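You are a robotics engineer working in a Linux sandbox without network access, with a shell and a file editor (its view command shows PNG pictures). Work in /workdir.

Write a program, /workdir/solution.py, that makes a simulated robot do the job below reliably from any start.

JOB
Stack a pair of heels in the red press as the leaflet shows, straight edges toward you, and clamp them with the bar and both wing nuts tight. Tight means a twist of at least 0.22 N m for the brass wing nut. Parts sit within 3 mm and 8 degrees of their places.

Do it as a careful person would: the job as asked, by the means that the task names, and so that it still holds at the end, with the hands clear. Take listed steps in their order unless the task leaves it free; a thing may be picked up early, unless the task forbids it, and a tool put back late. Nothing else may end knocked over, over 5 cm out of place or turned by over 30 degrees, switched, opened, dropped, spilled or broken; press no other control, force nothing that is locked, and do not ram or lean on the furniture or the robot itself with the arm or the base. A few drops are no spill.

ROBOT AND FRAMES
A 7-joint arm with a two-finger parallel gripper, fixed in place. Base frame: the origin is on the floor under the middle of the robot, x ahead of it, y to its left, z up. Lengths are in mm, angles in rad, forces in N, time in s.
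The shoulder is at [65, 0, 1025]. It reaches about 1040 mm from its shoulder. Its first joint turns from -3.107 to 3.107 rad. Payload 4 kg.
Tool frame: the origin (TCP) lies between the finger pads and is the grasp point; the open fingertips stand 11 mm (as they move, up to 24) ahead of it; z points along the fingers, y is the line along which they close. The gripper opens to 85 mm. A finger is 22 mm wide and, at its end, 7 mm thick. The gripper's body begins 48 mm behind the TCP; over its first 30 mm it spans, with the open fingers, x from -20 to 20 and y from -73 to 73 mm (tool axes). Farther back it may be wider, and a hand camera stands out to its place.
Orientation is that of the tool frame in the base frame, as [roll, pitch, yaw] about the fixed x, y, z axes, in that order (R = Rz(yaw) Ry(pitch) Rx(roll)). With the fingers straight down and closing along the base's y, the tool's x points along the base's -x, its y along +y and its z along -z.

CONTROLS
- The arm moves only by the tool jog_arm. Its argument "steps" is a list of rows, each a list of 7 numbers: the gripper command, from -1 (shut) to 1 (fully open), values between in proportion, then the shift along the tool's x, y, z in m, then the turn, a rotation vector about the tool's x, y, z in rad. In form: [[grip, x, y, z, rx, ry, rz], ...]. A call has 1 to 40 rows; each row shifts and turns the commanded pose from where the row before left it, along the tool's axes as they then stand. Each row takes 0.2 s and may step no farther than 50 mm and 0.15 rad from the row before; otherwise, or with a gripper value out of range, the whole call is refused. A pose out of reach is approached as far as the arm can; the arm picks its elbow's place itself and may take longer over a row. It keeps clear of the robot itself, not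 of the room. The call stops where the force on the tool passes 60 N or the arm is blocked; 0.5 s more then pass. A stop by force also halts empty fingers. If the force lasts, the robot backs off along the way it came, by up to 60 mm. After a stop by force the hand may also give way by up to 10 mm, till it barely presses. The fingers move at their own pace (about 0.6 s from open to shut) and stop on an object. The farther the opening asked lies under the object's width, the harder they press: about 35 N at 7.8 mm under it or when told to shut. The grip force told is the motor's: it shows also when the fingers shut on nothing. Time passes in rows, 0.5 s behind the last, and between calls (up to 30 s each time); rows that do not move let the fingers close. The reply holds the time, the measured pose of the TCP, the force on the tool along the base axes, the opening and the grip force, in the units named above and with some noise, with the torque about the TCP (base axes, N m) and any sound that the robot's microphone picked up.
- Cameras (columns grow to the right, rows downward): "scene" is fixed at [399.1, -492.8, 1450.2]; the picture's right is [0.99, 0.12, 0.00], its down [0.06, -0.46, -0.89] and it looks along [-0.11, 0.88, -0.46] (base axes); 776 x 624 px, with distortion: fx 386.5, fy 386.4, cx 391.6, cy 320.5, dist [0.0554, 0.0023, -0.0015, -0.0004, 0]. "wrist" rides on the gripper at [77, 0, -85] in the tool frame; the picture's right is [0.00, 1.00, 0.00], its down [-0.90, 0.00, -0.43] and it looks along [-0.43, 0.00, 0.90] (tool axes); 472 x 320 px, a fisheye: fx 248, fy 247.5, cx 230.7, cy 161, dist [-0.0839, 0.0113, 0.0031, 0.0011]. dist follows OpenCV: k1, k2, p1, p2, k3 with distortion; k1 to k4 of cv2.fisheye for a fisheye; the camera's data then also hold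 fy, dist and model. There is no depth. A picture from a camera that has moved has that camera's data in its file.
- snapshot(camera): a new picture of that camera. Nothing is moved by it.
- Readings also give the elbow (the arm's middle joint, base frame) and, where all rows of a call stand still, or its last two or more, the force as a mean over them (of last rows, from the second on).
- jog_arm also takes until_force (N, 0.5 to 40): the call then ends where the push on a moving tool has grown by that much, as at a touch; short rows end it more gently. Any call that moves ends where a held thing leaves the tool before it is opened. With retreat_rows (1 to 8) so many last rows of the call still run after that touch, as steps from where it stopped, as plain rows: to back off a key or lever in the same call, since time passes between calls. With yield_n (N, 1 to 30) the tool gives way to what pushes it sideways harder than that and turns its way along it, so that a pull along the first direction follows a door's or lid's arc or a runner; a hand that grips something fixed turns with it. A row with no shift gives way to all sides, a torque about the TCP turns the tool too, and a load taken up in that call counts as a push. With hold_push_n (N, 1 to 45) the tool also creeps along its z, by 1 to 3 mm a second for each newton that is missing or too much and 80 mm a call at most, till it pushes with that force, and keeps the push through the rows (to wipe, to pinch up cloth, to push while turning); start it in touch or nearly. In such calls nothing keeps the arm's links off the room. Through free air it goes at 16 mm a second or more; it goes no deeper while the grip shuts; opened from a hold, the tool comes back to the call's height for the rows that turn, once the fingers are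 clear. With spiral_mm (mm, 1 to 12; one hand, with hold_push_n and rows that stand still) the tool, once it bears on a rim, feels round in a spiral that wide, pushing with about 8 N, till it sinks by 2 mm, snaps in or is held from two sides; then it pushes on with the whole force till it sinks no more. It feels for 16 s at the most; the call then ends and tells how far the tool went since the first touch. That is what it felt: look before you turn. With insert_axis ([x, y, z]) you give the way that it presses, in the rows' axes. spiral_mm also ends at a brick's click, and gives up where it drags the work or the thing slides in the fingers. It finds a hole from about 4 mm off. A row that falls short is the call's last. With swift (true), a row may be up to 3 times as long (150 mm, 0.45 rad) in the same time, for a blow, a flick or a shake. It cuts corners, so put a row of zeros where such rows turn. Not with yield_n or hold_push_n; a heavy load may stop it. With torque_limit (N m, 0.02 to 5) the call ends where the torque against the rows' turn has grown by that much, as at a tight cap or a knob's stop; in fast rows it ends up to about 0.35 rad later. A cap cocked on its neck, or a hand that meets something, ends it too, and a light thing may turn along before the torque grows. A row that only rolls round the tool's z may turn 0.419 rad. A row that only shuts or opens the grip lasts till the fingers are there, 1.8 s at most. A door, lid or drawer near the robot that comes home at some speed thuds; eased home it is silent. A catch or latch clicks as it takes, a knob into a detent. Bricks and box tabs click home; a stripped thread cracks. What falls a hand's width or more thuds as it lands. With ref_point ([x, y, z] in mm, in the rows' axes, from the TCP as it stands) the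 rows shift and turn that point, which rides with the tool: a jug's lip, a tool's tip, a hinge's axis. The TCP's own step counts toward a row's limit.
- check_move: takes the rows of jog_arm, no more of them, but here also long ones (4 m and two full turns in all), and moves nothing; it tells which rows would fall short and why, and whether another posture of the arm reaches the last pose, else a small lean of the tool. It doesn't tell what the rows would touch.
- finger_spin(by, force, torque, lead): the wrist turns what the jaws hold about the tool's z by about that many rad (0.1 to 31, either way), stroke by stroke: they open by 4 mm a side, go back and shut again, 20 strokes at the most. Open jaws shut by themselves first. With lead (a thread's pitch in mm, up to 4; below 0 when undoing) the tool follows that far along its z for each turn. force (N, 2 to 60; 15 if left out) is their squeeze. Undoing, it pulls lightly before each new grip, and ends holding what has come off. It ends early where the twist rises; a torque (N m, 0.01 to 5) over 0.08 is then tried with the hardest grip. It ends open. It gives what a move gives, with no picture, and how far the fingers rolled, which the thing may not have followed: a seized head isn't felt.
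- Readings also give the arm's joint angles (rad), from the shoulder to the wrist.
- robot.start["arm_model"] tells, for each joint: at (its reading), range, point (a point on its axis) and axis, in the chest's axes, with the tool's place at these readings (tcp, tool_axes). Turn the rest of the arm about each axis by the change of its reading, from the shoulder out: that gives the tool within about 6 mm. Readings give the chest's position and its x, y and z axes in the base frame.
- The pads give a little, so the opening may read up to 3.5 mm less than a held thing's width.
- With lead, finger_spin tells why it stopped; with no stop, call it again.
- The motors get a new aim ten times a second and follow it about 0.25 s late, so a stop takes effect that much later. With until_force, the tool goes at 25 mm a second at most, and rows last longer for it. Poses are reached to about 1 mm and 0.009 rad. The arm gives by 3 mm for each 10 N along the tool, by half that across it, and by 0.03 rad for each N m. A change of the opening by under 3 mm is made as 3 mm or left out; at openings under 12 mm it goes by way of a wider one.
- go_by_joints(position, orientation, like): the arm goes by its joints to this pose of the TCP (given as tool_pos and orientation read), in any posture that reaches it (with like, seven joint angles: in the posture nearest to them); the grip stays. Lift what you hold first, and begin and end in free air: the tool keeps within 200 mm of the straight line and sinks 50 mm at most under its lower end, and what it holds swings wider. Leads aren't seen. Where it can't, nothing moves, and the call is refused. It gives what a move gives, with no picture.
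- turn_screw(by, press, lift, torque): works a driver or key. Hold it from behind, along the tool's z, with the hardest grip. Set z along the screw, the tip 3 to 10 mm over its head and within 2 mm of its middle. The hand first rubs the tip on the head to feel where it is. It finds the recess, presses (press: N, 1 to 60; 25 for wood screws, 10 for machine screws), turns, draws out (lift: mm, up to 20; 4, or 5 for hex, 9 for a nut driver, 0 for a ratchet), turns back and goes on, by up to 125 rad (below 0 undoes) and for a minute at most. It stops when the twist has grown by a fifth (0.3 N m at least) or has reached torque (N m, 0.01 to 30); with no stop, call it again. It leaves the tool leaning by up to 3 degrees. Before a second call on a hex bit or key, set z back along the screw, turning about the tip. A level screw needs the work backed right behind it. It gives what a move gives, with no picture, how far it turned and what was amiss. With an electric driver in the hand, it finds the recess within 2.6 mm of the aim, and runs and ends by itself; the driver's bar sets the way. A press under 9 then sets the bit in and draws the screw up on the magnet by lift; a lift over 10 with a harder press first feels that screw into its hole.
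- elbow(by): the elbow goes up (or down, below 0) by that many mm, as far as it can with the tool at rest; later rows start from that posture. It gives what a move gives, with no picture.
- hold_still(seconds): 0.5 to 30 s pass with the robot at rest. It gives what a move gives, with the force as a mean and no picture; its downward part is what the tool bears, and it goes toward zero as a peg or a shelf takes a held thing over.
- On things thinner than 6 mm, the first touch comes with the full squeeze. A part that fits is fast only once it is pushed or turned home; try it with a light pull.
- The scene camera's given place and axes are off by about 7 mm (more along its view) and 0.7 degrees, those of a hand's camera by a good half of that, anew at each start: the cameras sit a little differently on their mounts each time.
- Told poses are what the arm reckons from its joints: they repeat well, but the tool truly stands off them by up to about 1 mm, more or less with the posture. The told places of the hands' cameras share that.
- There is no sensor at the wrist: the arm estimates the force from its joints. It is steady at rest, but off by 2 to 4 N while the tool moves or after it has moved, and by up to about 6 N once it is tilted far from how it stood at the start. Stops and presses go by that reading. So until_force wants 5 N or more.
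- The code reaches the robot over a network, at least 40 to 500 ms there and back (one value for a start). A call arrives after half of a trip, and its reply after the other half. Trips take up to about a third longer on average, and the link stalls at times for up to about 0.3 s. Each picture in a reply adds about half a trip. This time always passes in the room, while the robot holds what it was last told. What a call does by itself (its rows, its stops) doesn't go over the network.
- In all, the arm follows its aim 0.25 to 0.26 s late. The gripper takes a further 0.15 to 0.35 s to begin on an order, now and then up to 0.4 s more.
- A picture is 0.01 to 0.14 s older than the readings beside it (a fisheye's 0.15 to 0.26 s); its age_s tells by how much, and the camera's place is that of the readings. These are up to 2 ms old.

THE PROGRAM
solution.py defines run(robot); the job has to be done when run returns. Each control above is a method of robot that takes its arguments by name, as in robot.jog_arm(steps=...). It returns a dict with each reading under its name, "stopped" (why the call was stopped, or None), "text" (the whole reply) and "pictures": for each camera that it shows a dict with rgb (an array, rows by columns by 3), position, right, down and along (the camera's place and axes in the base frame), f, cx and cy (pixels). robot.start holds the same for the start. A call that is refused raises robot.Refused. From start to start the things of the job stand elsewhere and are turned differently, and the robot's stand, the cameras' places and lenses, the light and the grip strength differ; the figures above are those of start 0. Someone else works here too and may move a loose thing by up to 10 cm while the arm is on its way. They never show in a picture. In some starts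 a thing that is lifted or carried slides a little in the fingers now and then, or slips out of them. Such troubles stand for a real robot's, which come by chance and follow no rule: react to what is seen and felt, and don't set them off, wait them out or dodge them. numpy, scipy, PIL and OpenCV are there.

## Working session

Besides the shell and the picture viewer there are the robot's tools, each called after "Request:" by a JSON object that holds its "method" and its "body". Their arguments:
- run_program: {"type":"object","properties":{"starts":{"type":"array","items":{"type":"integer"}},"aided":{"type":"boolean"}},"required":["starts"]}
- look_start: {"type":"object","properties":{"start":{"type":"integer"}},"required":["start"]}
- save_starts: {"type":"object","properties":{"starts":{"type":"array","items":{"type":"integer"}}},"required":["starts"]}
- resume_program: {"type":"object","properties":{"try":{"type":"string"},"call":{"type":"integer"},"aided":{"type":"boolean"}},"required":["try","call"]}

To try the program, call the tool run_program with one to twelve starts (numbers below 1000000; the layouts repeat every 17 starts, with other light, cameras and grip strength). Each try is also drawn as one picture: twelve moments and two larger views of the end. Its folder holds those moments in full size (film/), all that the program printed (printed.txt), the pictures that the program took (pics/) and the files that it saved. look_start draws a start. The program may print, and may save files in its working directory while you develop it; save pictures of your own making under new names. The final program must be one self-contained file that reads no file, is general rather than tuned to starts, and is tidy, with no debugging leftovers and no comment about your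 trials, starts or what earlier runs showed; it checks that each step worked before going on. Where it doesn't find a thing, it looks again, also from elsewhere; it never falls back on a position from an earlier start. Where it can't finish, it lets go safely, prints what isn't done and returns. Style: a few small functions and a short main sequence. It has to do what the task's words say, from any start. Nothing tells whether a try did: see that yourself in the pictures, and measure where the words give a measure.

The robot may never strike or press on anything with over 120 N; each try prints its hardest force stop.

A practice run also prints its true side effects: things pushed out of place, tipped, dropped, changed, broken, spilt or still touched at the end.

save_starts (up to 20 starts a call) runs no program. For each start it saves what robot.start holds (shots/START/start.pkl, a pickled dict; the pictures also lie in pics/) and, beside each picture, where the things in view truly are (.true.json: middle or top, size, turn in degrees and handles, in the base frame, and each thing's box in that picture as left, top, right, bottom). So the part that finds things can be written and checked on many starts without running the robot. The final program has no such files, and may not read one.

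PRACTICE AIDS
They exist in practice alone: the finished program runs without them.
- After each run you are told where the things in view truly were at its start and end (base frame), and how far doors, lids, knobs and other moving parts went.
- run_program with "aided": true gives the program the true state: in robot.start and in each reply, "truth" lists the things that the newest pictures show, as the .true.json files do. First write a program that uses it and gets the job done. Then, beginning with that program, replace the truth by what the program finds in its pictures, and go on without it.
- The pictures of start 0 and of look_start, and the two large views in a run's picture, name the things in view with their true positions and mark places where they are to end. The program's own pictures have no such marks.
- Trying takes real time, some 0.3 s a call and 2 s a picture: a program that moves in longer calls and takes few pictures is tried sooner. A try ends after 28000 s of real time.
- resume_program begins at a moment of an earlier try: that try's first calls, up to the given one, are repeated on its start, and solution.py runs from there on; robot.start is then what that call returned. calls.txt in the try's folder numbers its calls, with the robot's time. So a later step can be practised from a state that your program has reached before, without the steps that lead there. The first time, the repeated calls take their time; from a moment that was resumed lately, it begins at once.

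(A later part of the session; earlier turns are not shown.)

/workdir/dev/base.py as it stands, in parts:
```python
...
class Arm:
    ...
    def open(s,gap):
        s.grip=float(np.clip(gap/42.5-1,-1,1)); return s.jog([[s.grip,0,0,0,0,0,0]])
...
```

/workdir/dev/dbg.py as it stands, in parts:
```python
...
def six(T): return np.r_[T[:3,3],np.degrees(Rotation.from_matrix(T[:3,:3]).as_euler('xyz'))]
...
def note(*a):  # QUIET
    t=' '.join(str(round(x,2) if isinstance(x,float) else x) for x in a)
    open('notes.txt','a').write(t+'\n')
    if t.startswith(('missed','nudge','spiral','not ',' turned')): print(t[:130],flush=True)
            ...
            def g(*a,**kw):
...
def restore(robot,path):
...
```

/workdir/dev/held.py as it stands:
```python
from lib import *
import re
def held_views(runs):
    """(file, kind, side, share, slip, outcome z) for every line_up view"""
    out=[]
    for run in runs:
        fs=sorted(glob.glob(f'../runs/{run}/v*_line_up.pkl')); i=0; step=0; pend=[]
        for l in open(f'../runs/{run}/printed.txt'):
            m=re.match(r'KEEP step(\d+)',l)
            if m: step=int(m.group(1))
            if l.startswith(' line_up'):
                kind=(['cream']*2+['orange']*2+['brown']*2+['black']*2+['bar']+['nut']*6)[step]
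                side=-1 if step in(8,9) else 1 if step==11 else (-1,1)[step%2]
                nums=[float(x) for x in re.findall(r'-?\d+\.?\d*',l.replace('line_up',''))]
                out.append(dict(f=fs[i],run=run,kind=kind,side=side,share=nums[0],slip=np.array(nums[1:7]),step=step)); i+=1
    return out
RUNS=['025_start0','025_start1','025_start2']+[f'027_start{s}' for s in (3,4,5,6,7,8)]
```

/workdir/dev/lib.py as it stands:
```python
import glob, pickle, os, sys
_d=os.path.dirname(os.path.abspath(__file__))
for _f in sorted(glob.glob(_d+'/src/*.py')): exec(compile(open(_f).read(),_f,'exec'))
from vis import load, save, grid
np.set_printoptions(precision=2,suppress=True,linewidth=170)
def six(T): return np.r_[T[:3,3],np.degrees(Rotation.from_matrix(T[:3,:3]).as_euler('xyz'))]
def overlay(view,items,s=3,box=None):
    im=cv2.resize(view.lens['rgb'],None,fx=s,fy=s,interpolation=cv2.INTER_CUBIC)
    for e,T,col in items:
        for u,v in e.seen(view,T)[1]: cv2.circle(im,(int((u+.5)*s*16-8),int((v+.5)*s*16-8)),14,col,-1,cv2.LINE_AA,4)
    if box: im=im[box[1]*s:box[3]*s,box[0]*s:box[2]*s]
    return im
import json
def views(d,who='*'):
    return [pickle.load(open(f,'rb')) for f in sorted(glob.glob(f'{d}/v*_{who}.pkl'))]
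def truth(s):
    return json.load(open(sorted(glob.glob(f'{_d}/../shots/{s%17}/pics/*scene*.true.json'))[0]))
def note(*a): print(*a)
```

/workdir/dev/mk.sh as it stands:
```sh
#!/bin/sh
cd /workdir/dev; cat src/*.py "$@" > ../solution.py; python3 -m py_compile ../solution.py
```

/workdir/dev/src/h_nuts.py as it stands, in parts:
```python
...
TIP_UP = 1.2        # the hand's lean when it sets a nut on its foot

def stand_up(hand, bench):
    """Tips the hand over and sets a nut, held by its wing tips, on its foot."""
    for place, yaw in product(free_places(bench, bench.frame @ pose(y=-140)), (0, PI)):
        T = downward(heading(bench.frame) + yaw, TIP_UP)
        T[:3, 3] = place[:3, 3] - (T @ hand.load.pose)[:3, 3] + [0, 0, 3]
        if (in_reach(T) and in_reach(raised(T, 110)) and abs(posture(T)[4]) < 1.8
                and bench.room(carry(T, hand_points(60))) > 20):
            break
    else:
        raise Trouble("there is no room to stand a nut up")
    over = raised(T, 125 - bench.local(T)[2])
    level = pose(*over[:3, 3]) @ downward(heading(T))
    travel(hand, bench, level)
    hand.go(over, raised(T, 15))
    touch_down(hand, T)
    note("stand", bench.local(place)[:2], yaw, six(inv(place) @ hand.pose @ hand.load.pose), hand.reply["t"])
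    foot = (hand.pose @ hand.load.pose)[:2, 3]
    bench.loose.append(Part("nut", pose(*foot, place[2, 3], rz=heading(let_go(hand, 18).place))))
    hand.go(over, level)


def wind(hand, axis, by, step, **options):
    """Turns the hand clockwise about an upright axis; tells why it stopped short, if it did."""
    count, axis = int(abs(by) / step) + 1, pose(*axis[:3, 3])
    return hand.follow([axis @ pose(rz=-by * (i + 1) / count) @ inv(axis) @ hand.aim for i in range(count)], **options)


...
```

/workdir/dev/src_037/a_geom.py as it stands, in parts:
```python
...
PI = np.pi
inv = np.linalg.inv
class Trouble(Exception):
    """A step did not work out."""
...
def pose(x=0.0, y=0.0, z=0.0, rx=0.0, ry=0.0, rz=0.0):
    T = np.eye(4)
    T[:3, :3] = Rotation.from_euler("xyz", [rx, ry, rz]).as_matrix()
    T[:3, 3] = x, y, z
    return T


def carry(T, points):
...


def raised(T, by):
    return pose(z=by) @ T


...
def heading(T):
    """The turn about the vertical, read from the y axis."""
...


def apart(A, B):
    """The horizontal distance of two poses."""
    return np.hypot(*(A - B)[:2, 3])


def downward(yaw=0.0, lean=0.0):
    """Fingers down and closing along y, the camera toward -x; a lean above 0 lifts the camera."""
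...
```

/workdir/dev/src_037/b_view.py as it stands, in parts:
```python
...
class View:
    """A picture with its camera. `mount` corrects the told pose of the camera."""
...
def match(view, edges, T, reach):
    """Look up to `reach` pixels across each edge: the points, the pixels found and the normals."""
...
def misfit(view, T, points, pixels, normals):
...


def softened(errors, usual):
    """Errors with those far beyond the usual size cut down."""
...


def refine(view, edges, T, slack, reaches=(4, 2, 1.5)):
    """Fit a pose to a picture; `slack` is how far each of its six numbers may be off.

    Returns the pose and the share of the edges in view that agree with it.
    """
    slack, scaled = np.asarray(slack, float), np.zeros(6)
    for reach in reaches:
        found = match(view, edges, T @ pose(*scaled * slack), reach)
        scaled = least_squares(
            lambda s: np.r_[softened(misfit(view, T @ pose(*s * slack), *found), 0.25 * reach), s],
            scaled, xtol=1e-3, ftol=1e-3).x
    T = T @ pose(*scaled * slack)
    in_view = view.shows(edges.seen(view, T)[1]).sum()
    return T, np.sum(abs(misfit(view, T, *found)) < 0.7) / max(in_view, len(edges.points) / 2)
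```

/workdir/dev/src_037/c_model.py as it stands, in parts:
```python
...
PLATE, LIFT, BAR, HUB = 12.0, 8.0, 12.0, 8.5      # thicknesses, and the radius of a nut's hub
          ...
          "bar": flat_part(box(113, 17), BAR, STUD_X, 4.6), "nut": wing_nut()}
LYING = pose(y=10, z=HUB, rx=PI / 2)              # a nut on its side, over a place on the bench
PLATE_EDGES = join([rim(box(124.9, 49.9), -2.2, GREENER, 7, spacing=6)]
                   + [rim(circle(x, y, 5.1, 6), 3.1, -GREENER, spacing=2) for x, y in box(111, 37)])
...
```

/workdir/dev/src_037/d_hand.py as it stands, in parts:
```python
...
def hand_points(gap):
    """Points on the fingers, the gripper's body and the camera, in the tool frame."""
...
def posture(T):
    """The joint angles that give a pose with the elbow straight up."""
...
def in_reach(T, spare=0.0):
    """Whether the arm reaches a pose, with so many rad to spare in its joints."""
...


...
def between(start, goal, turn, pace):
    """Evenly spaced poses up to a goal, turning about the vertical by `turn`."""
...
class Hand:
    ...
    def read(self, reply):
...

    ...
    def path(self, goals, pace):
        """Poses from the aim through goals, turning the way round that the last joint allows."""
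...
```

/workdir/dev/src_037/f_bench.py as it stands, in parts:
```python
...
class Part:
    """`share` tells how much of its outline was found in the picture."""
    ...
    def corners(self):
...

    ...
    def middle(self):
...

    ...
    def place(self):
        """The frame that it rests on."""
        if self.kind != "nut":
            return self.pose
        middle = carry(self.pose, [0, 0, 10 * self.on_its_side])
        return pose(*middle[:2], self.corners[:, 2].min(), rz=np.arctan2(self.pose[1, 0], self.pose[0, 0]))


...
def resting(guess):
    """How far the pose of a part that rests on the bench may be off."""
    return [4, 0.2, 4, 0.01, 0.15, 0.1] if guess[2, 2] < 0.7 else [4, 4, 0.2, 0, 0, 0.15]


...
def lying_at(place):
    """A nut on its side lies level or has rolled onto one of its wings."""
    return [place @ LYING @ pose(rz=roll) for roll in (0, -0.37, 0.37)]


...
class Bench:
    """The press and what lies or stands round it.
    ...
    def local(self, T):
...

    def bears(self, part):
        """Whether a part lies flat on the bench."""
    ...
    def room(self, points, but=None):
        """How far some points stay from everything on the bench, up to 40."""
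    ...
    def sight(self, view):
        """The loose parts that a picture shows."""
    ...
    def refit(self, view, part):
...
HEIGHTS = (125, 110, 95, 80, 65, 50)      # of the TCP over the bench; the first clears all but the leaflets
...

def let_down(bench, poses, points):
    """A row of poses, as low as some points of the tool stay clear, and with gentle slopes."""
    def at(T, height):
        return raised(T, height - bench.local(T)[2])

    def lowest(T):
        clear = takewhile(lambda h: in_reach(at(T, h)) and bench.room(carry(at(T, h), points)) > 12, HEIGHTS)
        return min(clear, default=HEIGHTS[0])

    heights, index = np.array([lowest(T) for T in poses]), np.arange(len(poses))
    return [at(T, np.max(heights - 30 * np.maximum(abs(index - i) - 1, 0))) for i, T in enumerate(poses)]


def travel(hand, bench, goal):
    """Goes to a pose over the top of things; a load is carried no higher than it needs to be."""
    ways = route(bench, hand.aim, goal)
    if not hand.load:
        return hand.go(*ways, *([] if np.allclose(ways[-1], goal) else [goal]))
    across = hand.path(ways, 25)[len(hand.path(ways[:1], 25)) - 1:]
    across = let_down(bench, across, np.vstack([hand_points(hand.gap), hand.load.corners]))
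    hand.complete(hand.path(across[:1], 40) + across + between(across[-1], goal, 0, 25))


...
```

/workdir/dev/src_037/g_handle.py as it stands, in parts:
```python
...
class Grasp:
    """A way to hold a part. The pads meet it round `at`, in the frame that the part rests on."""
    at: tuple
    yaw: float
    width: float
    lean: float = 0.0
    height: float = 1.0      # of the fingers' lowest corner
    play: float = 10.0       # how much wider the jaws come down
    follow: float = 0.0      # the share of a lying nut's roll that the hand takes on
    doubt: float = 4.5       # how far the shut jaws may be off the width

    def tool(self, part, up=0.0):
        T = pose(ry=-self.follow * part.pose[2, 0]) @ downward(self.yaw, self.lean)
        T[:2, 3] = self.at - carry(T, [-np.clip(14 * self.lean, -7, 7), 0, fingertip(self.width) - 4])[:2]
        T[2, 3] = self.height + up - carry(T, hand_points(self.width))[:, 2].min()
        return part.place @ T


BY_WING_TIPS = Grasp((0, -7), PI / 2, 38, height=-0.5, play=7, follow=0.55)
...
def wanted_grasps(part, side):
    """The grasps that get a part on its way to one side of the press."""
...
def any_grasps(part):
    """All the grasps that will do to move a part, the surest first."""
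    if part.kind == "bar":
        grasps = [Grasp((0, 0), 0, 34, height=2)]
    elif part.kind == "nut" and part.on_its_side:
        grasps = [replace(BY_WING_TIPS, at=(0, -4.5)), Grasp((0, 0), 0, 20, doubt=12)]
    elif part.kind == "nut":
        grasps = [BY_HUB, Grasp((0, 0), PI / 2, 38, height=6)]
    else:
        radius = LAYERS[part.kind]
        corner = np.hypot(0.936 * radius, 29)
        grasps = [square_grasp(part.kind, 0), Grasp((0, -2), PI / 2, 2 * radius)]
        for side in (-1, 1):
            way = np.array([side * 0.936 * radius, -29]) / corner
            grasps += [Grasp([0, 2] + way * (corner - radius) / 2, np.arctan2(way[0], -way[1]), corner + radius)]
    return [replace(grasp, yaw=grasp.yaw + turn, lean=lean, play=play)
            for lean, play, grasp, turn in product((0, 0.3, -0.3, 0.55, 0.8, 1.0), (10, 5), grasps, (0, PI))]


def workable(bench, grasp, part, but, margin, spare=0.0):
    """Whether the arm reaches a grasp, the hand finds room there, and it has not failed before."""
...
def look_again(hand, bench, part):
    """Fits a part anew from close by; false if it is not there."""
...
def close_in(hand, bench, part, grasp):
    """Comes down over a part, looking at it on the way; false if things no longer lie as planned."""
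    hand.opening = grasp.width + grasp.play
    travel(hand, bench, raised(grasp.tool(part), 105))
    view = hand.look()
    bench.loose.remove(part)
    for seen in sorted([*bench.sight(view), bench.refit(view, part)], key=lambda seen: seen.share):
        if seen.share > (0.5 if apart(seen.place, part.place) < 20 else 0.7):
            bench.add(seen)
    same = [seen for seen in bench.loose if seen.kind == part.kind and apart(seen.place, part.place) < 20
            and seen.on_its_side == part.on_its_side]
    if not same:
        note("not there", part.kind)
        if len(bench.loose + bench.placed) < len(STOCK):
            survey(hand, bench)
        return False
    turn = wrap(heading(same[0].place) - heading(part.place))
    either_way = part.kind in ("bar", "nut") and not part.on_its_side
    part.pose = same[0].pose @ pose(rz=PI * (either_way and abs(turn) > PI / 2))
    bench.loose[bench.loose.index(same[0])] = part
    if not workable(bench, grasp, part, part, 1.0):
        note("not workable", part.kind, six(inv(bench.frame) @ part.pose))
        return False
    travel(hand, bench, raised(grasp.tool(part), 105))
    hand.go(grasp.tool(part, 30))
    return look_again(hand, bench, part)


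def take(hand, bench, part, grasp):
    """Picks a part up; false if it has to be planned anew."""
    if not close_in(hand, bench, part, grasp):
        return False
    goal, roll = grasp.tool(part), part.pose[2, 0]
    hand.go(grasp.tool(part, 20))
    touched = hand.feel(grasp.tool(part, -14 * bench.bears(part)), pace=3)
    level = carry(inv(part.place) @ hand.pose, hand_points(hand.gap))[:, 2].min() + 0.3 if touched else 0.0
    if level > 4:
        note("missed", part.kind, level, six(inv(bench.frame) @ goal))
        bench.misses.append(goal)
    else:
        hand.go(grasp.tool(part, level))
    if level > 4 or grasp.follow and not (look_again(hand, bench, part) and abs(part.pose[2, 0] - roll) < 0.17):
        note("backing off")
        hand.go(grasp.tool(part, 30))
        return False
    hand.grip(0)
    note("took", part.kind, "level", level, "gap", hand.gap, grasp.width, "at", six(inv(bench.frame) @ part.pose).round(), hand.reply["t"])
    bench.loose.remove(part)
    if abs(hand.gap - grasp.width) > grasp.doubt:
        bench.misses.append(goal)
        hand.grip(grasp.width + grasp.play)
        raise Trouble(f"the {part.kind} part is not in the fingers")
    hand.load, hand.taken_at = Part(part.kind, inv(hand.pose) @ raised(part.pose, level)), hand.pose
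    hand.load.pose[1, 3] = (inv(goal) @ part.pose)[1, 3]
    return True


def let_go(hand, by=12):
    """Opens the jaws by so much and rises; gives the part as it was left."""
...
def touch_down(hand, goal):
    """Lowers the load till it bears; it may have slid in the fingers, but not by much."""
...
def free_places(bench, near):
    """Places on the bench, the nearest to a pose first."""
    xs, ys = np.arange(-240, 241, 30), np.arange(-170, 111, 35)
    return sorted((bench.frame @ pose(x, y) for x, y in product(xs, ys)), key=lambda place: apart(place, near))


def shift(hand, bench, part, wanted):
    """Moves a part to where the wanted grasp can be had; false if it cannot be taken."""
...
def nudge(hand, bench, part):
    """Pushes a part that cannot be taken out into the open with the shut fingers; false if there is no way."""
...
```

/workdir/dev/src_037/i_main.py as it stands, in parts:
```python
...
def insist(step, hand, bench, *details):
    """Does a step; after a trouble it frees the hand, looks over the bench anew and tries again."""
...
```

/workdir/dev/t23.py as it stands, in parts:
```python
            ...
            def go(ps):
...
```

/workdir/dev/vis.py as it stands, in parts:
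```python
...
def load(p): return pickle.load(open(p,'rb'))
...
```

View /tmp/a.png

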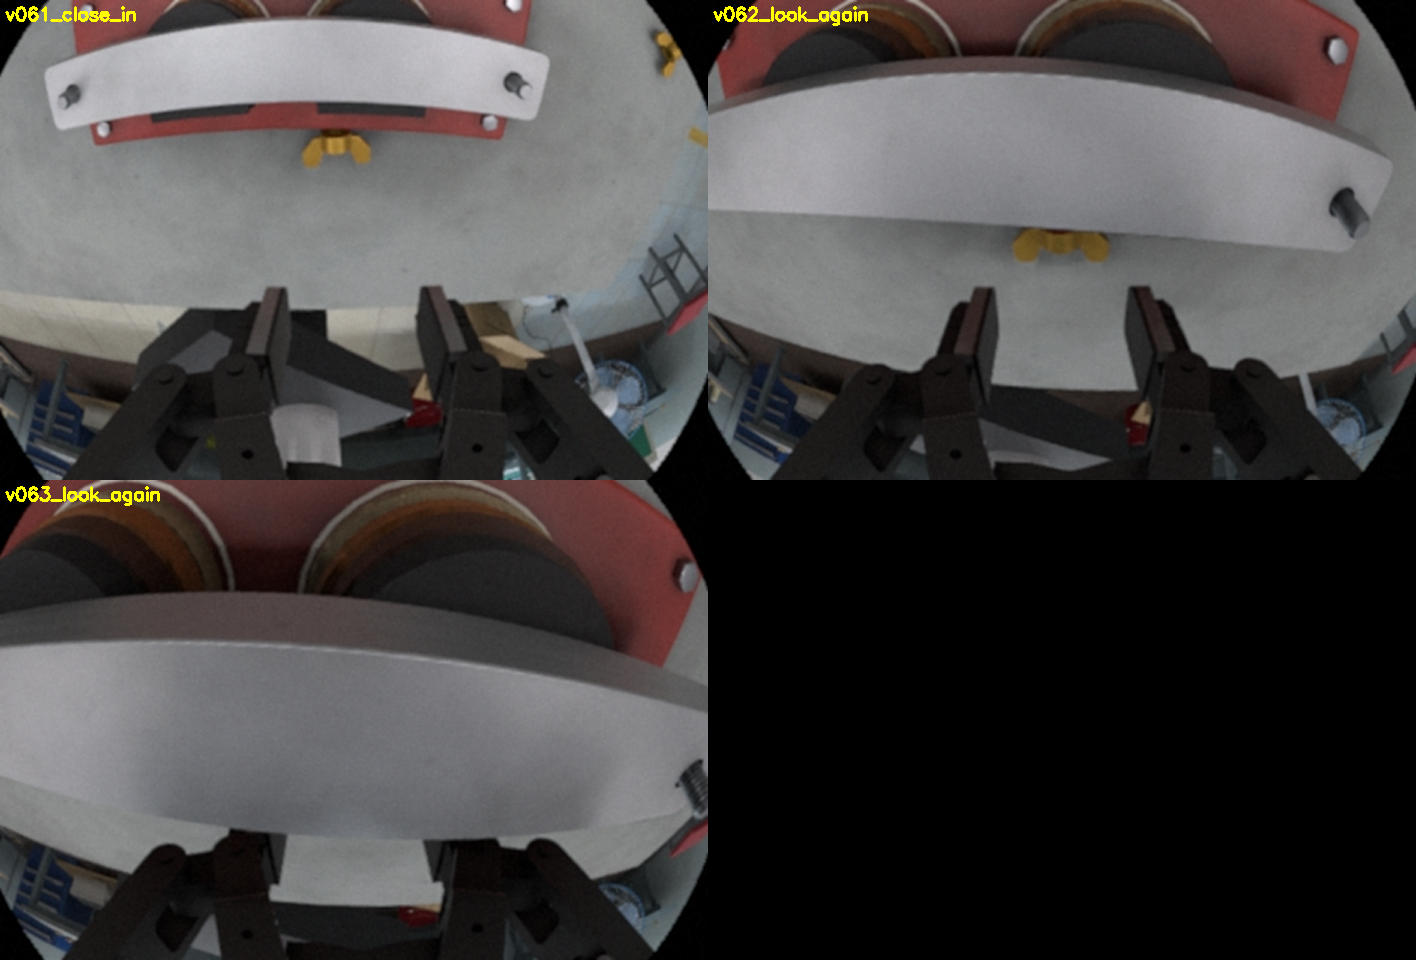

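```bash
cd /workdir/dev; python3 - <<'E'
import re
def sub(f,a,b):
    s=open('src/'+f).read(); assert s.count(a)==1,(f,a,s.count(a)); open('src/'+f,'w').write(s.replace(a,b))
sub('a_geom.py','''def apart(A, B):''','''def upright(T):
    """The frame at a pose whose z points straight up and whose x keeps its direction."""
    return pose(*T[:3, 3], rz=np.arctan2(T[1, 0], T[0, 0]))


def apart(A, B):''')
sub('b_view.py','''    """Fit a pose to a picture; `slack` is how far each of its six numbers may be off.

    Returns the pose and the share of the edges in view that agree with it.
    """
    slack, scaled = np.asarray(slack, float), np.zeros(6)
    for reach in reaches:
        found = match(view, edges, T @ pose(*scaled * slack), reach)
        scaled = least_squares(
            lambda s: np.r_[softened(misfit(view, T @ pose(*s * slack), *found), 0.25 * reach), s],
            scaled, xtol=1e-3, ftol=1e-3).x
    T = T @ pose(*scaled * slack)
''','''    """Fits a pose to a picture; `slack` is how far it may be off along and about its upright frame's axes.

    Returns the pose and the share of the edges in view that agree with it.
    """
    frame, tilt, scaled = upright(T), inv(upright(T)) @ T, np.zeros(6)

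    def moved(s):
        return frame @ pose(*s * slack) @ tilt

    for reach in reaches:
        found = match(view, edges, moved(scaled), reach)
        scaled = least_squares(lambda s: np.r_[softened(misfit(view, moved(s), *found), 0.25 * reach), s],
                               scaled, xtol=1e-3, ftol=1e-3).x
    T = moved(scaled)
''')
sub('c_model.py','''LYING = pose(y=10, z=HUB, rx=PI / 2)              # a nut on its side, over a place on the bench
''','')
sub('f_bench.py','''        middle = carry(self.pose, [0, 0, 10 * self.on_its_side])
        return pose(*middle[:2], self.corners[:, 2].min(), rz=np.arctan2(self.pose[1, 0], self.pose[0, 0]))
''','''        frame = upright(self.pose @ pose(z=10 * self.on_its_side))
        return raised(frame, self.corners[:, 2].min() - frame[2, 3])
''')
sub('f_bench.py','''    return [4, 0.2, 4, 0.01, 0.15, 0.1] if guess[2, 2] < 0.7 else [4, 4, 0.2, 0, 0, 0.15]''','''    return [4, 4, 0.2, 0, 0.1 * (guess[2, 2] < 0.7), 0.15]''')
sub('f_bench.py','''    """A nut on its side lies level or has rolled onto one of its wings."""
    return [place @ LYING @ pose(rz=roll) for roll in (0, -0.37, 0.37)]''','''    """A nut on its side lies level, has rolled onto one of its wings, or has dipped onto both."""
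    return [place @ pose(z=HUB * np.cos(dip), rx=PI / 2 + dip) @ pose(z=-10, rz=roll)
            for roll, dip in ((0, 0), (-0.37, 0), (0.37, 0), (0, 0.51))]''')
sub('g_handle.py','''    doubt: float = 4.5       # how far the shut jaws may be off the width
''','')
sub('g_handle.py','-np.clip(14 * self.lean, -7, 7)','-7 * np.sign(self.lean)')
sub('g_handle.py','''        grasps = [replace(BY_WING_TIPS, at=(0, -4.5)), Grasp((0, 0), 0, 20, doubt=12)]''','''        grasps = [replace(BY_WING_TIPS, at=(0, y)) for y in (-4.5, -9, 0)]
        grasps += [Grasp((x, 0), 0, 21, height=0) for x in (-10, 10)]      # off the middle, where a finger would jam''')
sub('g_handle.py','''    hand.go(grasp.tool(part, 30))
    return look_again(hand, bench, part)
''','''    hand.go(grasp.tool(part, 30))
    if not look_again(hand, bench, part):
        bench.misses.append(grasp.tool(part))
        return False
    return True
''')
sub('g_handle.py','''grasp.follow and not (look_again(hand, bench, part) and abs(part.pose[2, 0] - roll) < 0.17):''','''grasp.follow and look_again(hand, bench, part) and abs(part.pose[2, 0] - roll) > 0.17:''')
sub('g_handle.py','> grasp.doubt:','> 4.5:')
sub('g_handle.py','np.arange(-170, 111, 35)','np.arange(-135, 111, 35)')
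s=open('src/h_nuts.py').read()
a=s.index('def stand_up'); b=s.index('def wind')
s=s[:a]+'''def stand_up(hand, bench):
    """Tips the hand over and sets a nut, held by its wing tips, on its foot; a dipped one is only laid level."""
    dip = np.arcsin(hand.load.pose[2, 2])
    for place, yaw in product(free_places(bench, bench.frame @ pose(y=-140)), (0, PI)):
        T = downward(heading(bench.frame) + yaw, dip if dip > 0.3 else TIP_UP)
        T[:3, 3] = place[:3, 3] - Part("nut", T @ hand.load.pose).place[:3, 3]
        if (in_reach(T) and in_reach(raised(T, 110)) and abs(posture(T)[4]) < 1.8
                and bench.room(carry(T, hand_points(60)) + [0, 0, 4]) > 20):
            break
    else:
        raise Trouble("there is no room to stand a nut up")
    over = raised(T, HEIGHTS[0] - bench.local(T)[2])
    level = pose(*over[:3, 3]) @ downward(heading(T))
    tipping = let_down(hand, bench, [level, *between(level, over, 0, 25)])
    travel(hand, bench, tipping[0])
    hand.go(*tipping, raised(T, 15))
    touch_down(hand, T)
    note("stand", bench.local(place)[:2], yaw, dip, [round(bench.local(t)[2]) for t in tipping], six(inv(place) @ hand.pose @ hand.load.pose), hand.reply["t"])
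    bench.loose.append(Part("nut", place @ pose(rz=heading(inv(place) @ let_go(hand, 18).place))))
    hand.go(over, level)


'''+s[b:]
open('src/h_nuts.py','w').write(s)
sub('f_bench.py','''def let_down(bench, poses, points):
    """A row of poses, as low as some points of the tool stay clear, and with gentle slopes."""
''','''def let_down(hand, bench, poses):
    """A row of poses, as low as the hand and its load stay clear, and with gentle slopes."""
    points = np.vstack([hand_points(hand.gap), hand.load.corners])

''')
sub('f_bench.py','''    across = hand.path(ways, 25)[len(hand.path(ways[:1], 25)) - 1:]
    across = let_down(bench, across, np.vstack([hand_points(hand.gap), hand.load.corners]))
''','''    across = let_down(hand, bench, hand.path(ways, 25)[len(hand.path(ways[:1], 25)) - 1:])
''')
E
cat t18.py t20.py t21.py t23.py | head -120
```

```text
# regression of the first survey and the leaflets
from lib import *
import time
from held import RUNS
for run in RUNS:
    d=pickle.load(open(f'../runs/{run}/state_step0.pkl','rb')); b=Bench(d['press']); S=[]; t=time.time()
    for i,f in enumerate(sorted(glob.glob(f'../runs/{run}/v*_survey.pkl'))[:4]):
        v=load(f); view=View(v['pic'],v['offset'],v['mount'])
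        if i in (1,2): b.see_leaflets(view)
        S+=b.sight(view); ok=b.take_stock(S)
    old=[Part(*p) for p in d['loose']]
    ph=[(p.kind,b.local(p.pose).round().tolist(),round(float(p.share),2)) for p in S if not any(o.kind==p.kind and np.linalg.norm(o.middle-p.middle)<12 for o in old)]
    print(run,round(time.time()-t,1),ok,len(b.loose),'min',round(min(p.share for p in b.loose),2),'leaf',[carry(inv(b.frame),l)[[0,3],:2].round().astype(int).tolist() for l in b.leaflets],'phantoms',ph)
from held import *
import lib
class H: pass
log=[]
lib.note=lambda *a: log.append(a)
by={}
for h in held_views(RUNS):
    v=load(h['f']); view=View(v['pic'],v['offset'],v['mount']); kind=h['kind']
    if kind=='nut': nominal=inv(BY_HUB.tool(Part(kind,np.eye(4))))
    else: nominal=inv(square_grasp(kind,PI*(h['side']>0)).tool(Part(kind,np.eye(4))))
    nominal=pose(z=0.6,y=0.3)@nominal
    if kind=='bar' and h['run']=='025_start0': nominal=pose(12)@nominal
    hand=H(); hand.pose=v['pose']; hand.gap=v['gap']; hand.load=Part(kind,nominal)
    try: see_load(hand,view)
    except Trouble as e: pass
    _,a,b,t,w=log[-1]; by.setdefault(kind,[]).append(a)
    if b>a+0.09: print(h['run'],os.path.basename(h['f'])[:4],kind,round(a,2),round(b,2),t,w)
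for k,a in by.items(): print(k,len(a),np.quantile(a,[0,.1,.5,.9]))
from lib import *
import lib,time
def bench_from(run,state,ns,fallen):
    d=pickle.load(open(f'../runs/{run}/state_{state}.pkl','rb')); b=Bench(d['press']); b.placed=[Part(*p) for p in d['placed']]; b.fallen=set(fallen); S=[]
    for i,n in enumerate(ns):
        v=load(glob.glob(f'../runs/{run}/v{n:03d}*.pkl')[0]); view=View(v['pic'],v['offset'],v['mount'])
        if i in (1,2): b.see_leaflets(view)
        S+=b.sight(view); ok=b.take_stock(S)
    return b,ok
def why(b,g,part):
    T=g.tool(part); pts=np.vstack([carry(g.tool(part,up),hand_points(g.width+g.play)) for up in (0,12)])
    return in_reach(T),in_reach(raised(T,110)),round(float(b.room(pts,part)),1),posture(T)[3:].round(2)
if __name__=='__main__':
  for run,state,ns,kind in (('027_start5','trouble124',(24,25,26,27),'cream'),('027_start8','trouble301',(58,59,60,61),'black'),('027_start8','trouble301',(62,63,64,65,66),'black')):
    b,ok=bench_from(run,state,ns,[kind]); print(run,ok,[(six(inv(b.frame)@p.pose).round().tolist(),round(float(p.share),2)) for p in b.loose if p.kind==kind])
    for part in [p for p in b.loose if p.kind==kind and b.local(p.pose)[1]>140]:
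        gs=any_grasps(part); print([(round(g.yaw,2),g.lean,g.play) for g in gs if workable(b,g,part,part)])
        if '-v' in sys.argv:
          for g in gs:
            if g.play==5: print(round(g.yaw,2),g.lean,why(b,g,part))
from t21 import *
import lib
from held import RUNS
RUNS=RUNS+[f'031_start{s}' for s in range(9,17)]
hs=[]; t=time.time(); allh=[]
for run in RUNS:
    d=pickle.load(open(f'../runs/{run}/state_step0.pkl','rb')); b=Bench(d['press']); b.loose=[Part(*p) for p in d['loose']]
    for f in sorted(glob.glob(f'../runs/{run}/v*_survey.pkl'))[1:3]:
        v=load(f); b.see_leaflets(View(v['pic'],v['offset'],v['mount']))
    for part in [p for p in b.loose if p.kind!='nut']:
        for side in (-1,1):
            g=next((g for g in wanted_grasps(part,side) if workable(b,g,part,part,2.5)),None)
            if not g: continue
            h=Hand.__new__(Hand); h.aim=h.pose=g.tool(part); h.gap=g.width; h.opening=0; h.reply={'joint angles':posture(h.aim)}; h.load=Part(part.kind,inv(h.aim)@part.pose)
            def go(ps):
                q=np.array([posture(T) for T in ps]); r=np.array(h.rows(ps)); z=[round(b.local(T)[2]) for T in ps]; allh.extend(z)
                pts=np.vstack([hand_points(h.gap),h.load.corners])
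                fine=[T for A,B in zip(ps[1:-2],ps[2:-1]) for T in between(A,B,wrap(heading(B)-heading(A)),4)]
                hs.append((len(ps),abs(np.unwrap(q[:,6])).max(),q[:,3].min(),q[:,3].max(),np.linalg.norm(r[:,1:4],axis=1).max()*1000,np.linalg.norm(r[:,4:],axis=1).max(),min(b.room(carry(T,pts)) for T in fine)))
                if len(hs)%25==0: print(part.kind,z)
            h.complete=go; loose=b.loose; b.loose=[p for p in loose if p is not part]
            seat=turned_to(h,pose(side*HEEL_X*(part.kind!='bar'),0,0),side)
            travel(h,b,raised(b.press@seat,(52 if part.kind=='bar' else 31)+18)@inv(h.load.pose)); b.loose=loose
hs=np.array(hs); print(len(hs),time.time()-t,hs.mean(0),hs.min(0),hs.max(0),np.percentile(allh,[10,25,50,75,90]))
```

```bash
cd /workdir/dev; nproc; (python3 t18.py > /tmp/t18.txt 2>&1 &) ; (python3 t20.py > /tmp/t20.txt 2>&1 &); cat > t27.py <<'E'
# nose-down fits
from lib import *
for run,state,t0,t1,xy in (('037_start9','trouble471',856,1100,(-150,42)),('037_start11','step11',934,1000,(-90,-120))):
    d=pickle.load(open(f'../runs/{run}/state_{state}.pkl','rb')); b=Bench(d['press']); b.placed=[Part(*p) for p in d['placed']]
    n=0
    for f in sorted(glob.glob(f'../runs/{run}/v*.pkl')):
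        v=load(f)
        if t0<v['t']<t1 and n<14:
            view=View(v['pic'],v['offset'],v['mount']); n+=1
            ps=[p for p in b.sight(view) if p.kind=='nut']
            if ps: last=ps[0]
            print(os.path.basename(f),[(round(float(p.share),2),six(inv(b.frame)@p.pose).round(1).tolist(),bool(b.bears(p))) for p in ps], end=' ')
            if 'again' in f: p=b.refit(view,last); print('refit',round(p.share,2),six(inv(b.frame)@p.pose).round(1),end='')
            print()
E
python3 t27.py; sleep 45; cat /tmp/t18.txt /tmp/t20.txt
```

```text
2
v089_see_nut.pkl [] 
v090_close_in.pkl [(0.95, [-155.7, 47.2, 12.3, 119.2, -0.2, 50.1], True)] 
v091_close_in.pkl [(0.95, [-155.8, 46.8, 12.3, 119.2, 0.1, 50.5], True)] 
v092_look_again.pkl [(0.99, [-155.7, 47.3, 12.2, 119.2, 0.2, 50.3], True)] refit 0.98 [-155.7   47.3   12.4  119.2    0.3   50.4]
v093_look_again.pkl [(0.98, [-156.1, 47.2, 12.2, 119.2, -2.2, 50.9], True)] refit 0.97 [-156.1   47.2   12.3  119.2   -1.7   50.7]
v094_close_in.pkl [(0.94, [-155.9, 47.2, 12.3, 119.2, -2.1, 50.4], True)] 
v095_close_in.pkl [(0.94, [-155.7, 46.9, 12.3, 119.2, 1.3, 50.9], True)] 
v096_look_again.pkl [(0.94, [-155.8, 47.3, 12.3, 119.2, -0.7, 50.7], True)] refit 0.94 [-155.8   47.3   12.4  119.2   -0.2   50.5]
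v097_look_again.pkl [(0.96, [-155.8, 47.2, 12.2, 119.2, -1.3, 50.6], True)] refit 0.96 [-155.7   47.2   12.4  119.2   -1.4   50.5]
v098_close_in.pkl [(0.95, [-155.7, 47.1, 12.3, 119.2, -2.1, 50.6], True)] 
v099_close_in.pkl [(0.96, [-155.7, 47.1, 12.3, 119.2, 0.5, 50.7], True)] 
v100_look_again.pkl [(0.96, [-156.0, 47.0, 12.2, 119.2, 0.7, 50.9], True)] refit 0.95 [-155.9   47.1   12.4  119.2    0.7   50.8]
v101_look_again.pkl [(0.97, [-155.9, 46.9, 12.2, 119.2, -2.2, 51.0], True)] refit 0.97 [-155.8   47.1   12.3  119.2   -1.6   50.7]
v102_close_in.pkl [(1.34, [-155.0, 47.0, 12.3, 119.2, -5.5, 47.3], True)] 
v095_see_nut.pkl [] 
v096_close_in.pkl [(0.76, [-87.6, -111.4, 12.3, 119.2, -2.1, -19.4], True)] 
v097_look_again.pkl [(0.91, [-87.6, -111.1, 12.2, 119.2, 0.1, -19.1], True)] refit 0.9 [ -87.6 -111.    12.4  119.2    0.3  -19.2]
v098_close_in.pkl [(0.9, [-87.4, -111.8, 12.3, 119.2, -2.0, -20.2], True)] 
v099_look_again.pkl [(0.77, [-87.5, -111.2, 12.3, 119.2, -4.4, -22.0], True)] refit 0.82 [ -87.5 -110.9   11.8  119.2   -3.3  -21.1]
v100_look_again.pkl [(0.85, [-87.2, -111.4, 12.3, 119.2, -3.0, -21.6], True)] refit 0.85 [ -87.3 -111.2   12.1  119.2   -2.8  -21.3]
v101_close_in.pkl [(0.76, [-87.7, -111.4, 12.3, 119.2, 1.1, -18.8], True)] 
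v102_look_again.pkl [(0.93, [-87.6, -111.3, 12.2, 119.2, -0.1, -19.2], True)] refit 0.92 [ -87.6 -111.2   12.4  119.2    0.1  -19.2]
v103_close_in.pkl [(0.88, [-87.5, -111.5, 12.3, 119.2, -3.7, -21.2], True)] 
v104_look_again.pkl [(0.82, [-87.5, -111.6, 12.3, 119.2, -5.2, -22.3], True)] refit 0.84 [ -87.3 -111.1   11.5  119.2    0.   -19.1]
v105_look_again.pkl [(0.81, [-87.6, -111.1, 12.3, 119.2, 2.9, -16.8], True)] refit 0.83 [ -87.5 -111.1   12.2  119.2    2.6  -17. ]
025_start0 9.8 True 11 min 0.82 leaf [[[-460, 180], [-335, 180]], [[-200, 188], [225, 186]]] phantoms []
025_start1 10.5 True 11 min 0.82 leaf [[[-460, 178], [-335, 178]], [[-218, 184], [207, 177]]] phantoms []
025_start2 11.2 True 11 min 0.82 leaf [[[-460, 178], [-335, 177]], [[-233, 154], [195, 174]]] phantoms [('bar', [-127.0, -123.0, -0.0], 0.96), ('bar', [-127.0, -123.0, -0.0], 1.0)]
027_start3 10.8 True 11 min 0.77 leaf [[[-460, 180], [-335, 180]], [[-218, 178], [212, 177]]] phantoms []
027_start4 7.1 True 11 min 0.84 leaf [[[-460, 183], [-338, 183]], [[-178, 191], [247, 187]]] phantoms []
027_start5 6.3 True 11 min 0.75 leaf [[[-460, 177], [-335, 178]], [[-198, 183], [228, 182]]] phantoms []
027_start6 6.3 True 11 min 0.84 leaf [[[-460, 184], [-335, 179]], [[-215, 180], [215, 177]]] phantoms []
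027_start7 6.8 True 11 min 0.76 leaf [[[-460, 177], [-335, 177]], [[-217, 178], [208, 177]]] phantoms []
027_start8 6.4 True 11 min 0.78 leaf [[[-460, 178], [-335, 178]], [[-215, 178], [210, 177]]] phantoms [('bar', [-183.0, -191.0, 0.0], 0.65), ('bar', [-194.0, -191.0, 0.0], 0.62), ('bar', [-193.0, -191.0, 0.0], 0.63), ('bar', [-183.0, -191.0, 0.0], 0.63)]
025_start0 v068 bar 0.72 0.85 [0.01 0.24 0.03] [ 5.65  0.22  0.39 -0.02  0.36 -0.2 ]
025_start2 v069 nut 0.78 0.89 [ 0.56 -0.26 -0.37] [ 2.59 -0.34 -2.76  0.36 -1.27 -0.29]
027_start3 v024 cream 0.85 0.98 [-1.    0.82  0.97] [ 0.01  0.84  2.29 -0.15 -0.33  0.11]
027_start3 v025 cream 0.85 0.98 [-0.97  0.9   0.99] [-0.18  0.89  2.03 -0.14 -0.01  0.14]
027_start3 v087 nut 0.84 0.94 [ 0.36 -1.03  0.08] [-0.13 -0.9   0.71  0.67  0.25 -0.7 ]
027_start4 v024 cream 0.42 0.98 [1.47 0.5  0.  ] [ 4.29 -0.07 -1.75 -0.24 -0.06 -0.66]
027_start4 v038 orange 0.17 0.95 [-0.65  0.14  0.1 ] [-3.95  0.34 -2.47 -0.23 -1.09  0.71]
027_start4 v045 orange 0.42 0.97 [-0.48  0.96 -0.  ] [-2.86  0.43 -1.38 -0.37 -0.23  0.79]
027_start4 v046 orange 0.43 0.95 [-0.75  0.87  0.04] [-3.14  0.32 -1.67 -0.36 -0.53  0.84]
027_start4 v049 orange 0.65 0.97 [-1.21  0.   -0.46] [-3.76 -0.25 -3.42 -0.13 -1.32  0.57]
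027_start4 v050 orange 0.65 0.95 [-1.32 -0.07 -0.55] [-4.04 -0.33 -3.69 -0.25 -0.84  0.59]
027_start4 v051 orange 0.67 0.95 [-1.05  0.08 -0.5 ] [-4.   -0.01 -3.89 -0.15 -0.91  0.23]
027_start4 v052 orange 0.75 0.92 [-1.86 -0.   -1.02] [-3.85  0.02 -3.63  0.08 -1.02  0.56]
027_start4 v079 black 0.36 0.88 [-1.89  0.87  0.05] [-6.46  0.06 -3.49  0.14 -1.17  1.23]
027_start6 v026 orange 0.85 1.0 [0.88 0.05 0.82] [-0.22  0.06  2.29 -0.01 -0.    0.21]
027_start6 v030 orange 0.88 0.98 [-0.65  0.56  0.73] [ 0.25  0.47  1.95 -0.05 -0.34 -0.17]
027_start6 v034 brown 0.81 0.97 [1.77 0.28 0.7 ] [ 0.98  0.32  1.72 -0.11  0.    0.71]
027_start8 v031 cream 0.63 0.92 [ 0.51  0.64 -0.62] [-2.16  0.6  -3.91 -0.22 -0.64  0.33]
027_start8 v032 cream 0.67 0.95 [-0.07  0.79 -0.86] [-2.33  0.73 -3.72 -0.3  -0.46  0.35]
027_start8 v033 cream 0.53 0.98 [-1.51  0.51 -0.5 ] [-2.04  0.52 -3.82 -0.34 -3.78  0.38]
027_start8 v034 cream 0.58 0.93 [-0.25  0.44 -1.21] [-1.77  0.23 -3.39 -0.44 -3.72  0.45]
027_start8 v039 orange 0.87 0.97 [-1.7   0.32 -0.88] [-0.75  0.34 -2.2  -0.2   0.12  0.35]
cream 41 [0.42 0.67 0.95 1.  ]
orange 40 [0.17 0.65 0.93 0.98]
brown 33 [0.81 0.9  0.95 0.98]
black 29 [0.36 0.84 0.89 0.95]
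bar 23 [0.68 0.71 0.72 0.78]
nut 33 [0.64 0.7  0.78 0.85]
```

```bash
cd /workdir/dev; cat > t28.py <<'E'
from t21 import *
import lib
class Done(Exception): pass
last=[None]
def stop(*a,**k): last[0]=a; raise Done()
lib.take=stop; lib.travel=stop; lib.note=lambda *a:None
class H: pass
rng=np.random.default_rng(int(sys.argv[1])); N=int(sys.argv[2]); tot={}; t=time.time()
for run in [f'037_start{s}' for s in (1,4,5,8,9,11,14,15)]:
    d=pickle.load(open(f'../runs/{run}/state_step9.pkl','rb')); b=Bench(d['press']); b.leaflets=d['leaflets']; b.placed=[Part(*p) for p in d['placed']]
    n=0
    while n<N:
        b.loose=[]; x,y=rng.uniform(-170,170),rng.uniform(-95,95)
        place=b.frame@pose(x,y,rz=rng.uniform(-PI,PI)); k=rng.integers(5)
        part=Part('nut',[*lying_at(place),place][k]); r=b.room(np.vstack([part.corners,part.middle])+[0,0,1])
        if not 0.5<r<15: continue
        b.loose.append(part); n+=1; res='none'; t1=time.time()
        try:
            w=wanted_grasps(part,1)
            if any(workable(b,g,part,part,2.5) for g in w): res='direct'
            else:
                res='shift'; shift(H(),b,part,w[0]); res='nudge'; nudge(H(),b,part); res='none'
        except Done:
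            if res=='shift': g=last[0][3]; res=f'shift w{g.width:.0f} lean {g.lean}'
        tot[res]=tot.get(res,0)+1
        if res in('none','nudge'): print(run,res,k,round(x),round(y),round(np.degrees(heading(inv(b.frame)@place))),'room',round(r,1),round(time.time()-t1,1))
print(time.time()-t); [print(k,v) for k,v in sorted(tot.items())]
E
python3 t28.py 0 25 & python3 t22.py cream 1 20 > /tmp/c.txt; wait; cat /tmp/c.txt
```

```text
037_start14 nudge 4 -69 -65 -26 room 5.4 1.0
037_start14 nudge 4 141 15 -51 room 3.2 0.8
70.21879029273987
direct 61
nudge 2
shift w17 lean -0.3 2
shift w17 lean 0 1
shift w17 lean 0.3 3
shift w21 lean -0.3 1
shift w21 lean 0 71
shift w21 lean 0.3 8
shift w38 lean -0.3 5
shift w38 lean 0 26
shift w38 lean 0.3 18
shift w38 lean 0.55 1
shift w38 lean 0.8 1
025_start0 none 323 131 166 r 759
025_start0 none 312 136 48 r 760
025_start0 none 280 166 179 r 777
{'shift': 65, 'none': 3, 'direct': 112}
```

```bash
cd /workdir/dev; cat > e28.py <<'E'

CASES={'037_start8/state_step9':[(start_nut,-1),(start_nut,1)],'037_start4/state_step9':[(start_nut,-1)],
       '037_start15/state_step11':[(start_nut,1)],'037_start11/state_step11':[(start_nut,1)],'037_start9/state_step11':[(start_nut,1)]}
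def run(robot):
    def off(k): return np.linalg.norm(pickle.load(open('/workdir/runs/'+k+'.pkl','rb'))['aim'][:3,3]-robot.start['tool_pos'])
    k=min(CASES,key=off); print(k,off(k))
    hand,bench=restore(robot,k)
    for step,*d in CASES[k]:
        insist(step,hand,bench,*d)
    print(open('notes.txt').read())
E
./mk.sh dbg.py e28.py
```

```text
(no output)
```

Request:
{"method": "resume_program", "body": {"try": "037_start8", "call": 307}}

```text
start 8: the program ran to its end; ended at 926 s after 217 calls; force stops 0; side effects: none; picture: runs/039_start8/film.png
truly, at the start (base frame, mm): cream heel lift middle [571.0, 147.0, 744.0], turned -26.0 degrees; cream heel lift middle [411.0, -111.0, 744.0], turned -177.0 degrees; orange heel lift middle [310.0, -70.0, 744.0], turned 32.0 degrees; orange heel lift middle [576.0, 265.0, 744.0], turned 96.0 degrees; brown heel lift middle [369.0, 82.0, 744.0], turned -62.0 degrees; brown heel lift middle [443.0, -198.0, 744.0], turned -160.0 degrees; black top piece middle [523.0, -106.0, 744.0], turned -112.0 degrees; black top piece middle [442.0, 326.0, 744.0], turned 88.0 degrees; press bar middle [287.0, 267.0, 746.0], turned -90.0 degrees; brass wing nut middle [325.0, -1.0, 748.0], turned -169.0 degrees; brass wing nut middle [392.0, 174.0, 748.0], turned 48.0 degrees; red lasting pin middle [393.0, 598.0, 764.0], turned -90.0 degrees; red lasting pin middle [428.0, 598.0, 764.0], turned -90.0 degrees; red lasting pin middle [393.0, 630.0, 764.0], turned -90.0 degrees; red lasting pin middle [428.0, 630.0, 764.0], turned -90.0 degrees; red lasting pin middle [393.0, 662.0, 764.0], turned -90.0 degrees
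truly, at the end (base frame, mm): cream heel lift middle [470.0, 144.0, 756.0], turned -90.0 degrees; cream heel lift middle [471.0, 66.0, 756.0], turned -90.0 degrees; orange heel lift middle [470.0, 65.0, 764.0], turned -89.0 degrees; orange heel lift middle [469.0, 144.0, 764.0], turned -90.0 degrees; brown heel lift middle [470.0, 144.0, 772.0], turned -90.0 degrees; brown heel lift middle [469.0, 65.0, 772.0], turned -90.0 degrees; black top piece middle [469.0, 144.0, 780.0], turned -90.0 degrees; black top piece middle [469.0, 65.0, 780.0], turned -90.0 degrees; press bar middle [468.0, 106.0, 790.0], turned -90.0 degrees; brass wing nut middle [468.0, 9.0, 813.0], turned 45.0 degrees; heel leaflet middle [742.0, 105.0, 873.0], turned -90.0 degrees
, 50, 50, 50, 50] [  1.37  -0.87   2.9   21.43  -3.36 -82.82] 646.0
near nut 0.89 [-0.2  -0.02 -0.01  0.    0.    0.05]
took nut level -0.15 gap 16.7 17.0 at [183.  40.  -0.   0.   0. -83.] 668.4
 load 0.75 0.82 [ 1.43  0.51 -0.32] [ 3.29  0.54 -2.48  0.39 -1.63 -0.49]
 line_up off [ 1.62  1.24 21.9   0.23 -0.17 -0.58] lag [-0.55  0.18]
 load 0.78 0.82 [ 1.88  0.68 -0.21] [ 2.95  0.66 -1.51  0.38 -0.79 -0.33]
 line_up off [-0.12  0.33 13.69  0.47 -0.02 -0.08] lag [-0.5  -0.48]
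touch [ 0.48  0.43  7.49  0.47 -0.02 -0.08] [0.237, 0.641, -0.332, 1.773, 0.283, 0.775, 0.864]
wound [  -1.03   -1.46    6.49    0.07   -0.13 -114.62] [-3.5, -0.3, 7.8] None
pulled 0.0 [-1.0, -0.1, 0.2] stopped in row 11: the force on the tool changed b
nut 1 0.12 [ 95.99   0.07  51.24  -0.    -0.   103.89] 698.3
shift nut yaw 0 w 21 lean 0 [ 106.97 -143.16] [210. -30.] -1.57
near nut 0.91 [-0.26  0.17  0.11 -0.    0.18  2.38]
took nut level -0.89 gap 13.1 21 at [ 116. -141.    9.   90.    1.  -79.] 716.2
KEEP trouble413 413 717.4
nut 1 0.17 [ 95.95  -0.08  50.3    0.    -0.   105.26] 757.6
shift nut yaw 0 w 21 lean -0.3 [  99.75 -146.82] [210. -30.] -1.05
near nut 0.91 [-1.01 -0.07  0.07 -0.15  0.43  0.99]
took nut level -0.88 gap 19.6 21 at [ 109. -151.    9.   90.   19. -120.] 775.2
near nut 0.79 [ 0.21 -0.44  0.11  0.23 -0.58  1.87]
near nut 0.85 [-0.11  0.01 -0.08  0.39 -1.13  2.56]
took nut level -0.1 gap 38.0 38 at [209. -38.   8.  90.  19. 172.] 804.5
KEEP trouble462 462 807.6
nut 1 0.14 [ 95.95   0.02  50.74  -0.    -0.   103.79] 852.2
near nut 0.84 [ 0.75 -0.05  0.41 -0.32 -3.91  7.51]
near nut 0.69 [-0.2  -0.11  0.21  0.37  0.98 -1.64]
took nut level -0.37 gap 38.0 38 at [ 212.   -7.    8.   90.  -20. -158.] 871.8
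stand [180.  40.] 0 0.0 [50, 50, 50, 50, 50, 50, 50, 50, 50, 50] [  0.02   0.51   3.31  21.3   -1.88 -81.57] 884.0
near nut 0.77 [-0.77  0.32  0.08  0.12  0.03  0.79]
took nut level -0.36 gap 16.7 17.0 at [183.  41.   1.   2.  -8. -82.] 906.4
 load 0.62 0.8 [-0.18  0.35 -0.47] [ 1.56  0.15 -3.83 -0.61  1.29 -0.11]
 line_up off [-0.48  0.62 22.13 -0.49  0.13 -0.33] lag [0.32 0.18]
 load 0.7 0.76 [-0.69  0.45 -0.38] [ 0.02  0.34 -1.89 -0.93  1.41 -0.39]
 line_up off [-0.1  -0.27 14.37 -0.29  0.48 -0.64] lag [-0.16 -0.39]
touch [ 0.   -0.07 10.47 -0.29  0.48 -0.64] [0.192, 0.527, 0.077, 1.958, 0.169, 0.654, -1.834]
wound [ -0.16   1.38   7.09  -0.01   0.77 -44.45] [-5.5, 1.7, 11.6] None
pulled 0.0 [-3.3, 2.1, 0.8] stopped in row 11: the force on the tool changed b
```

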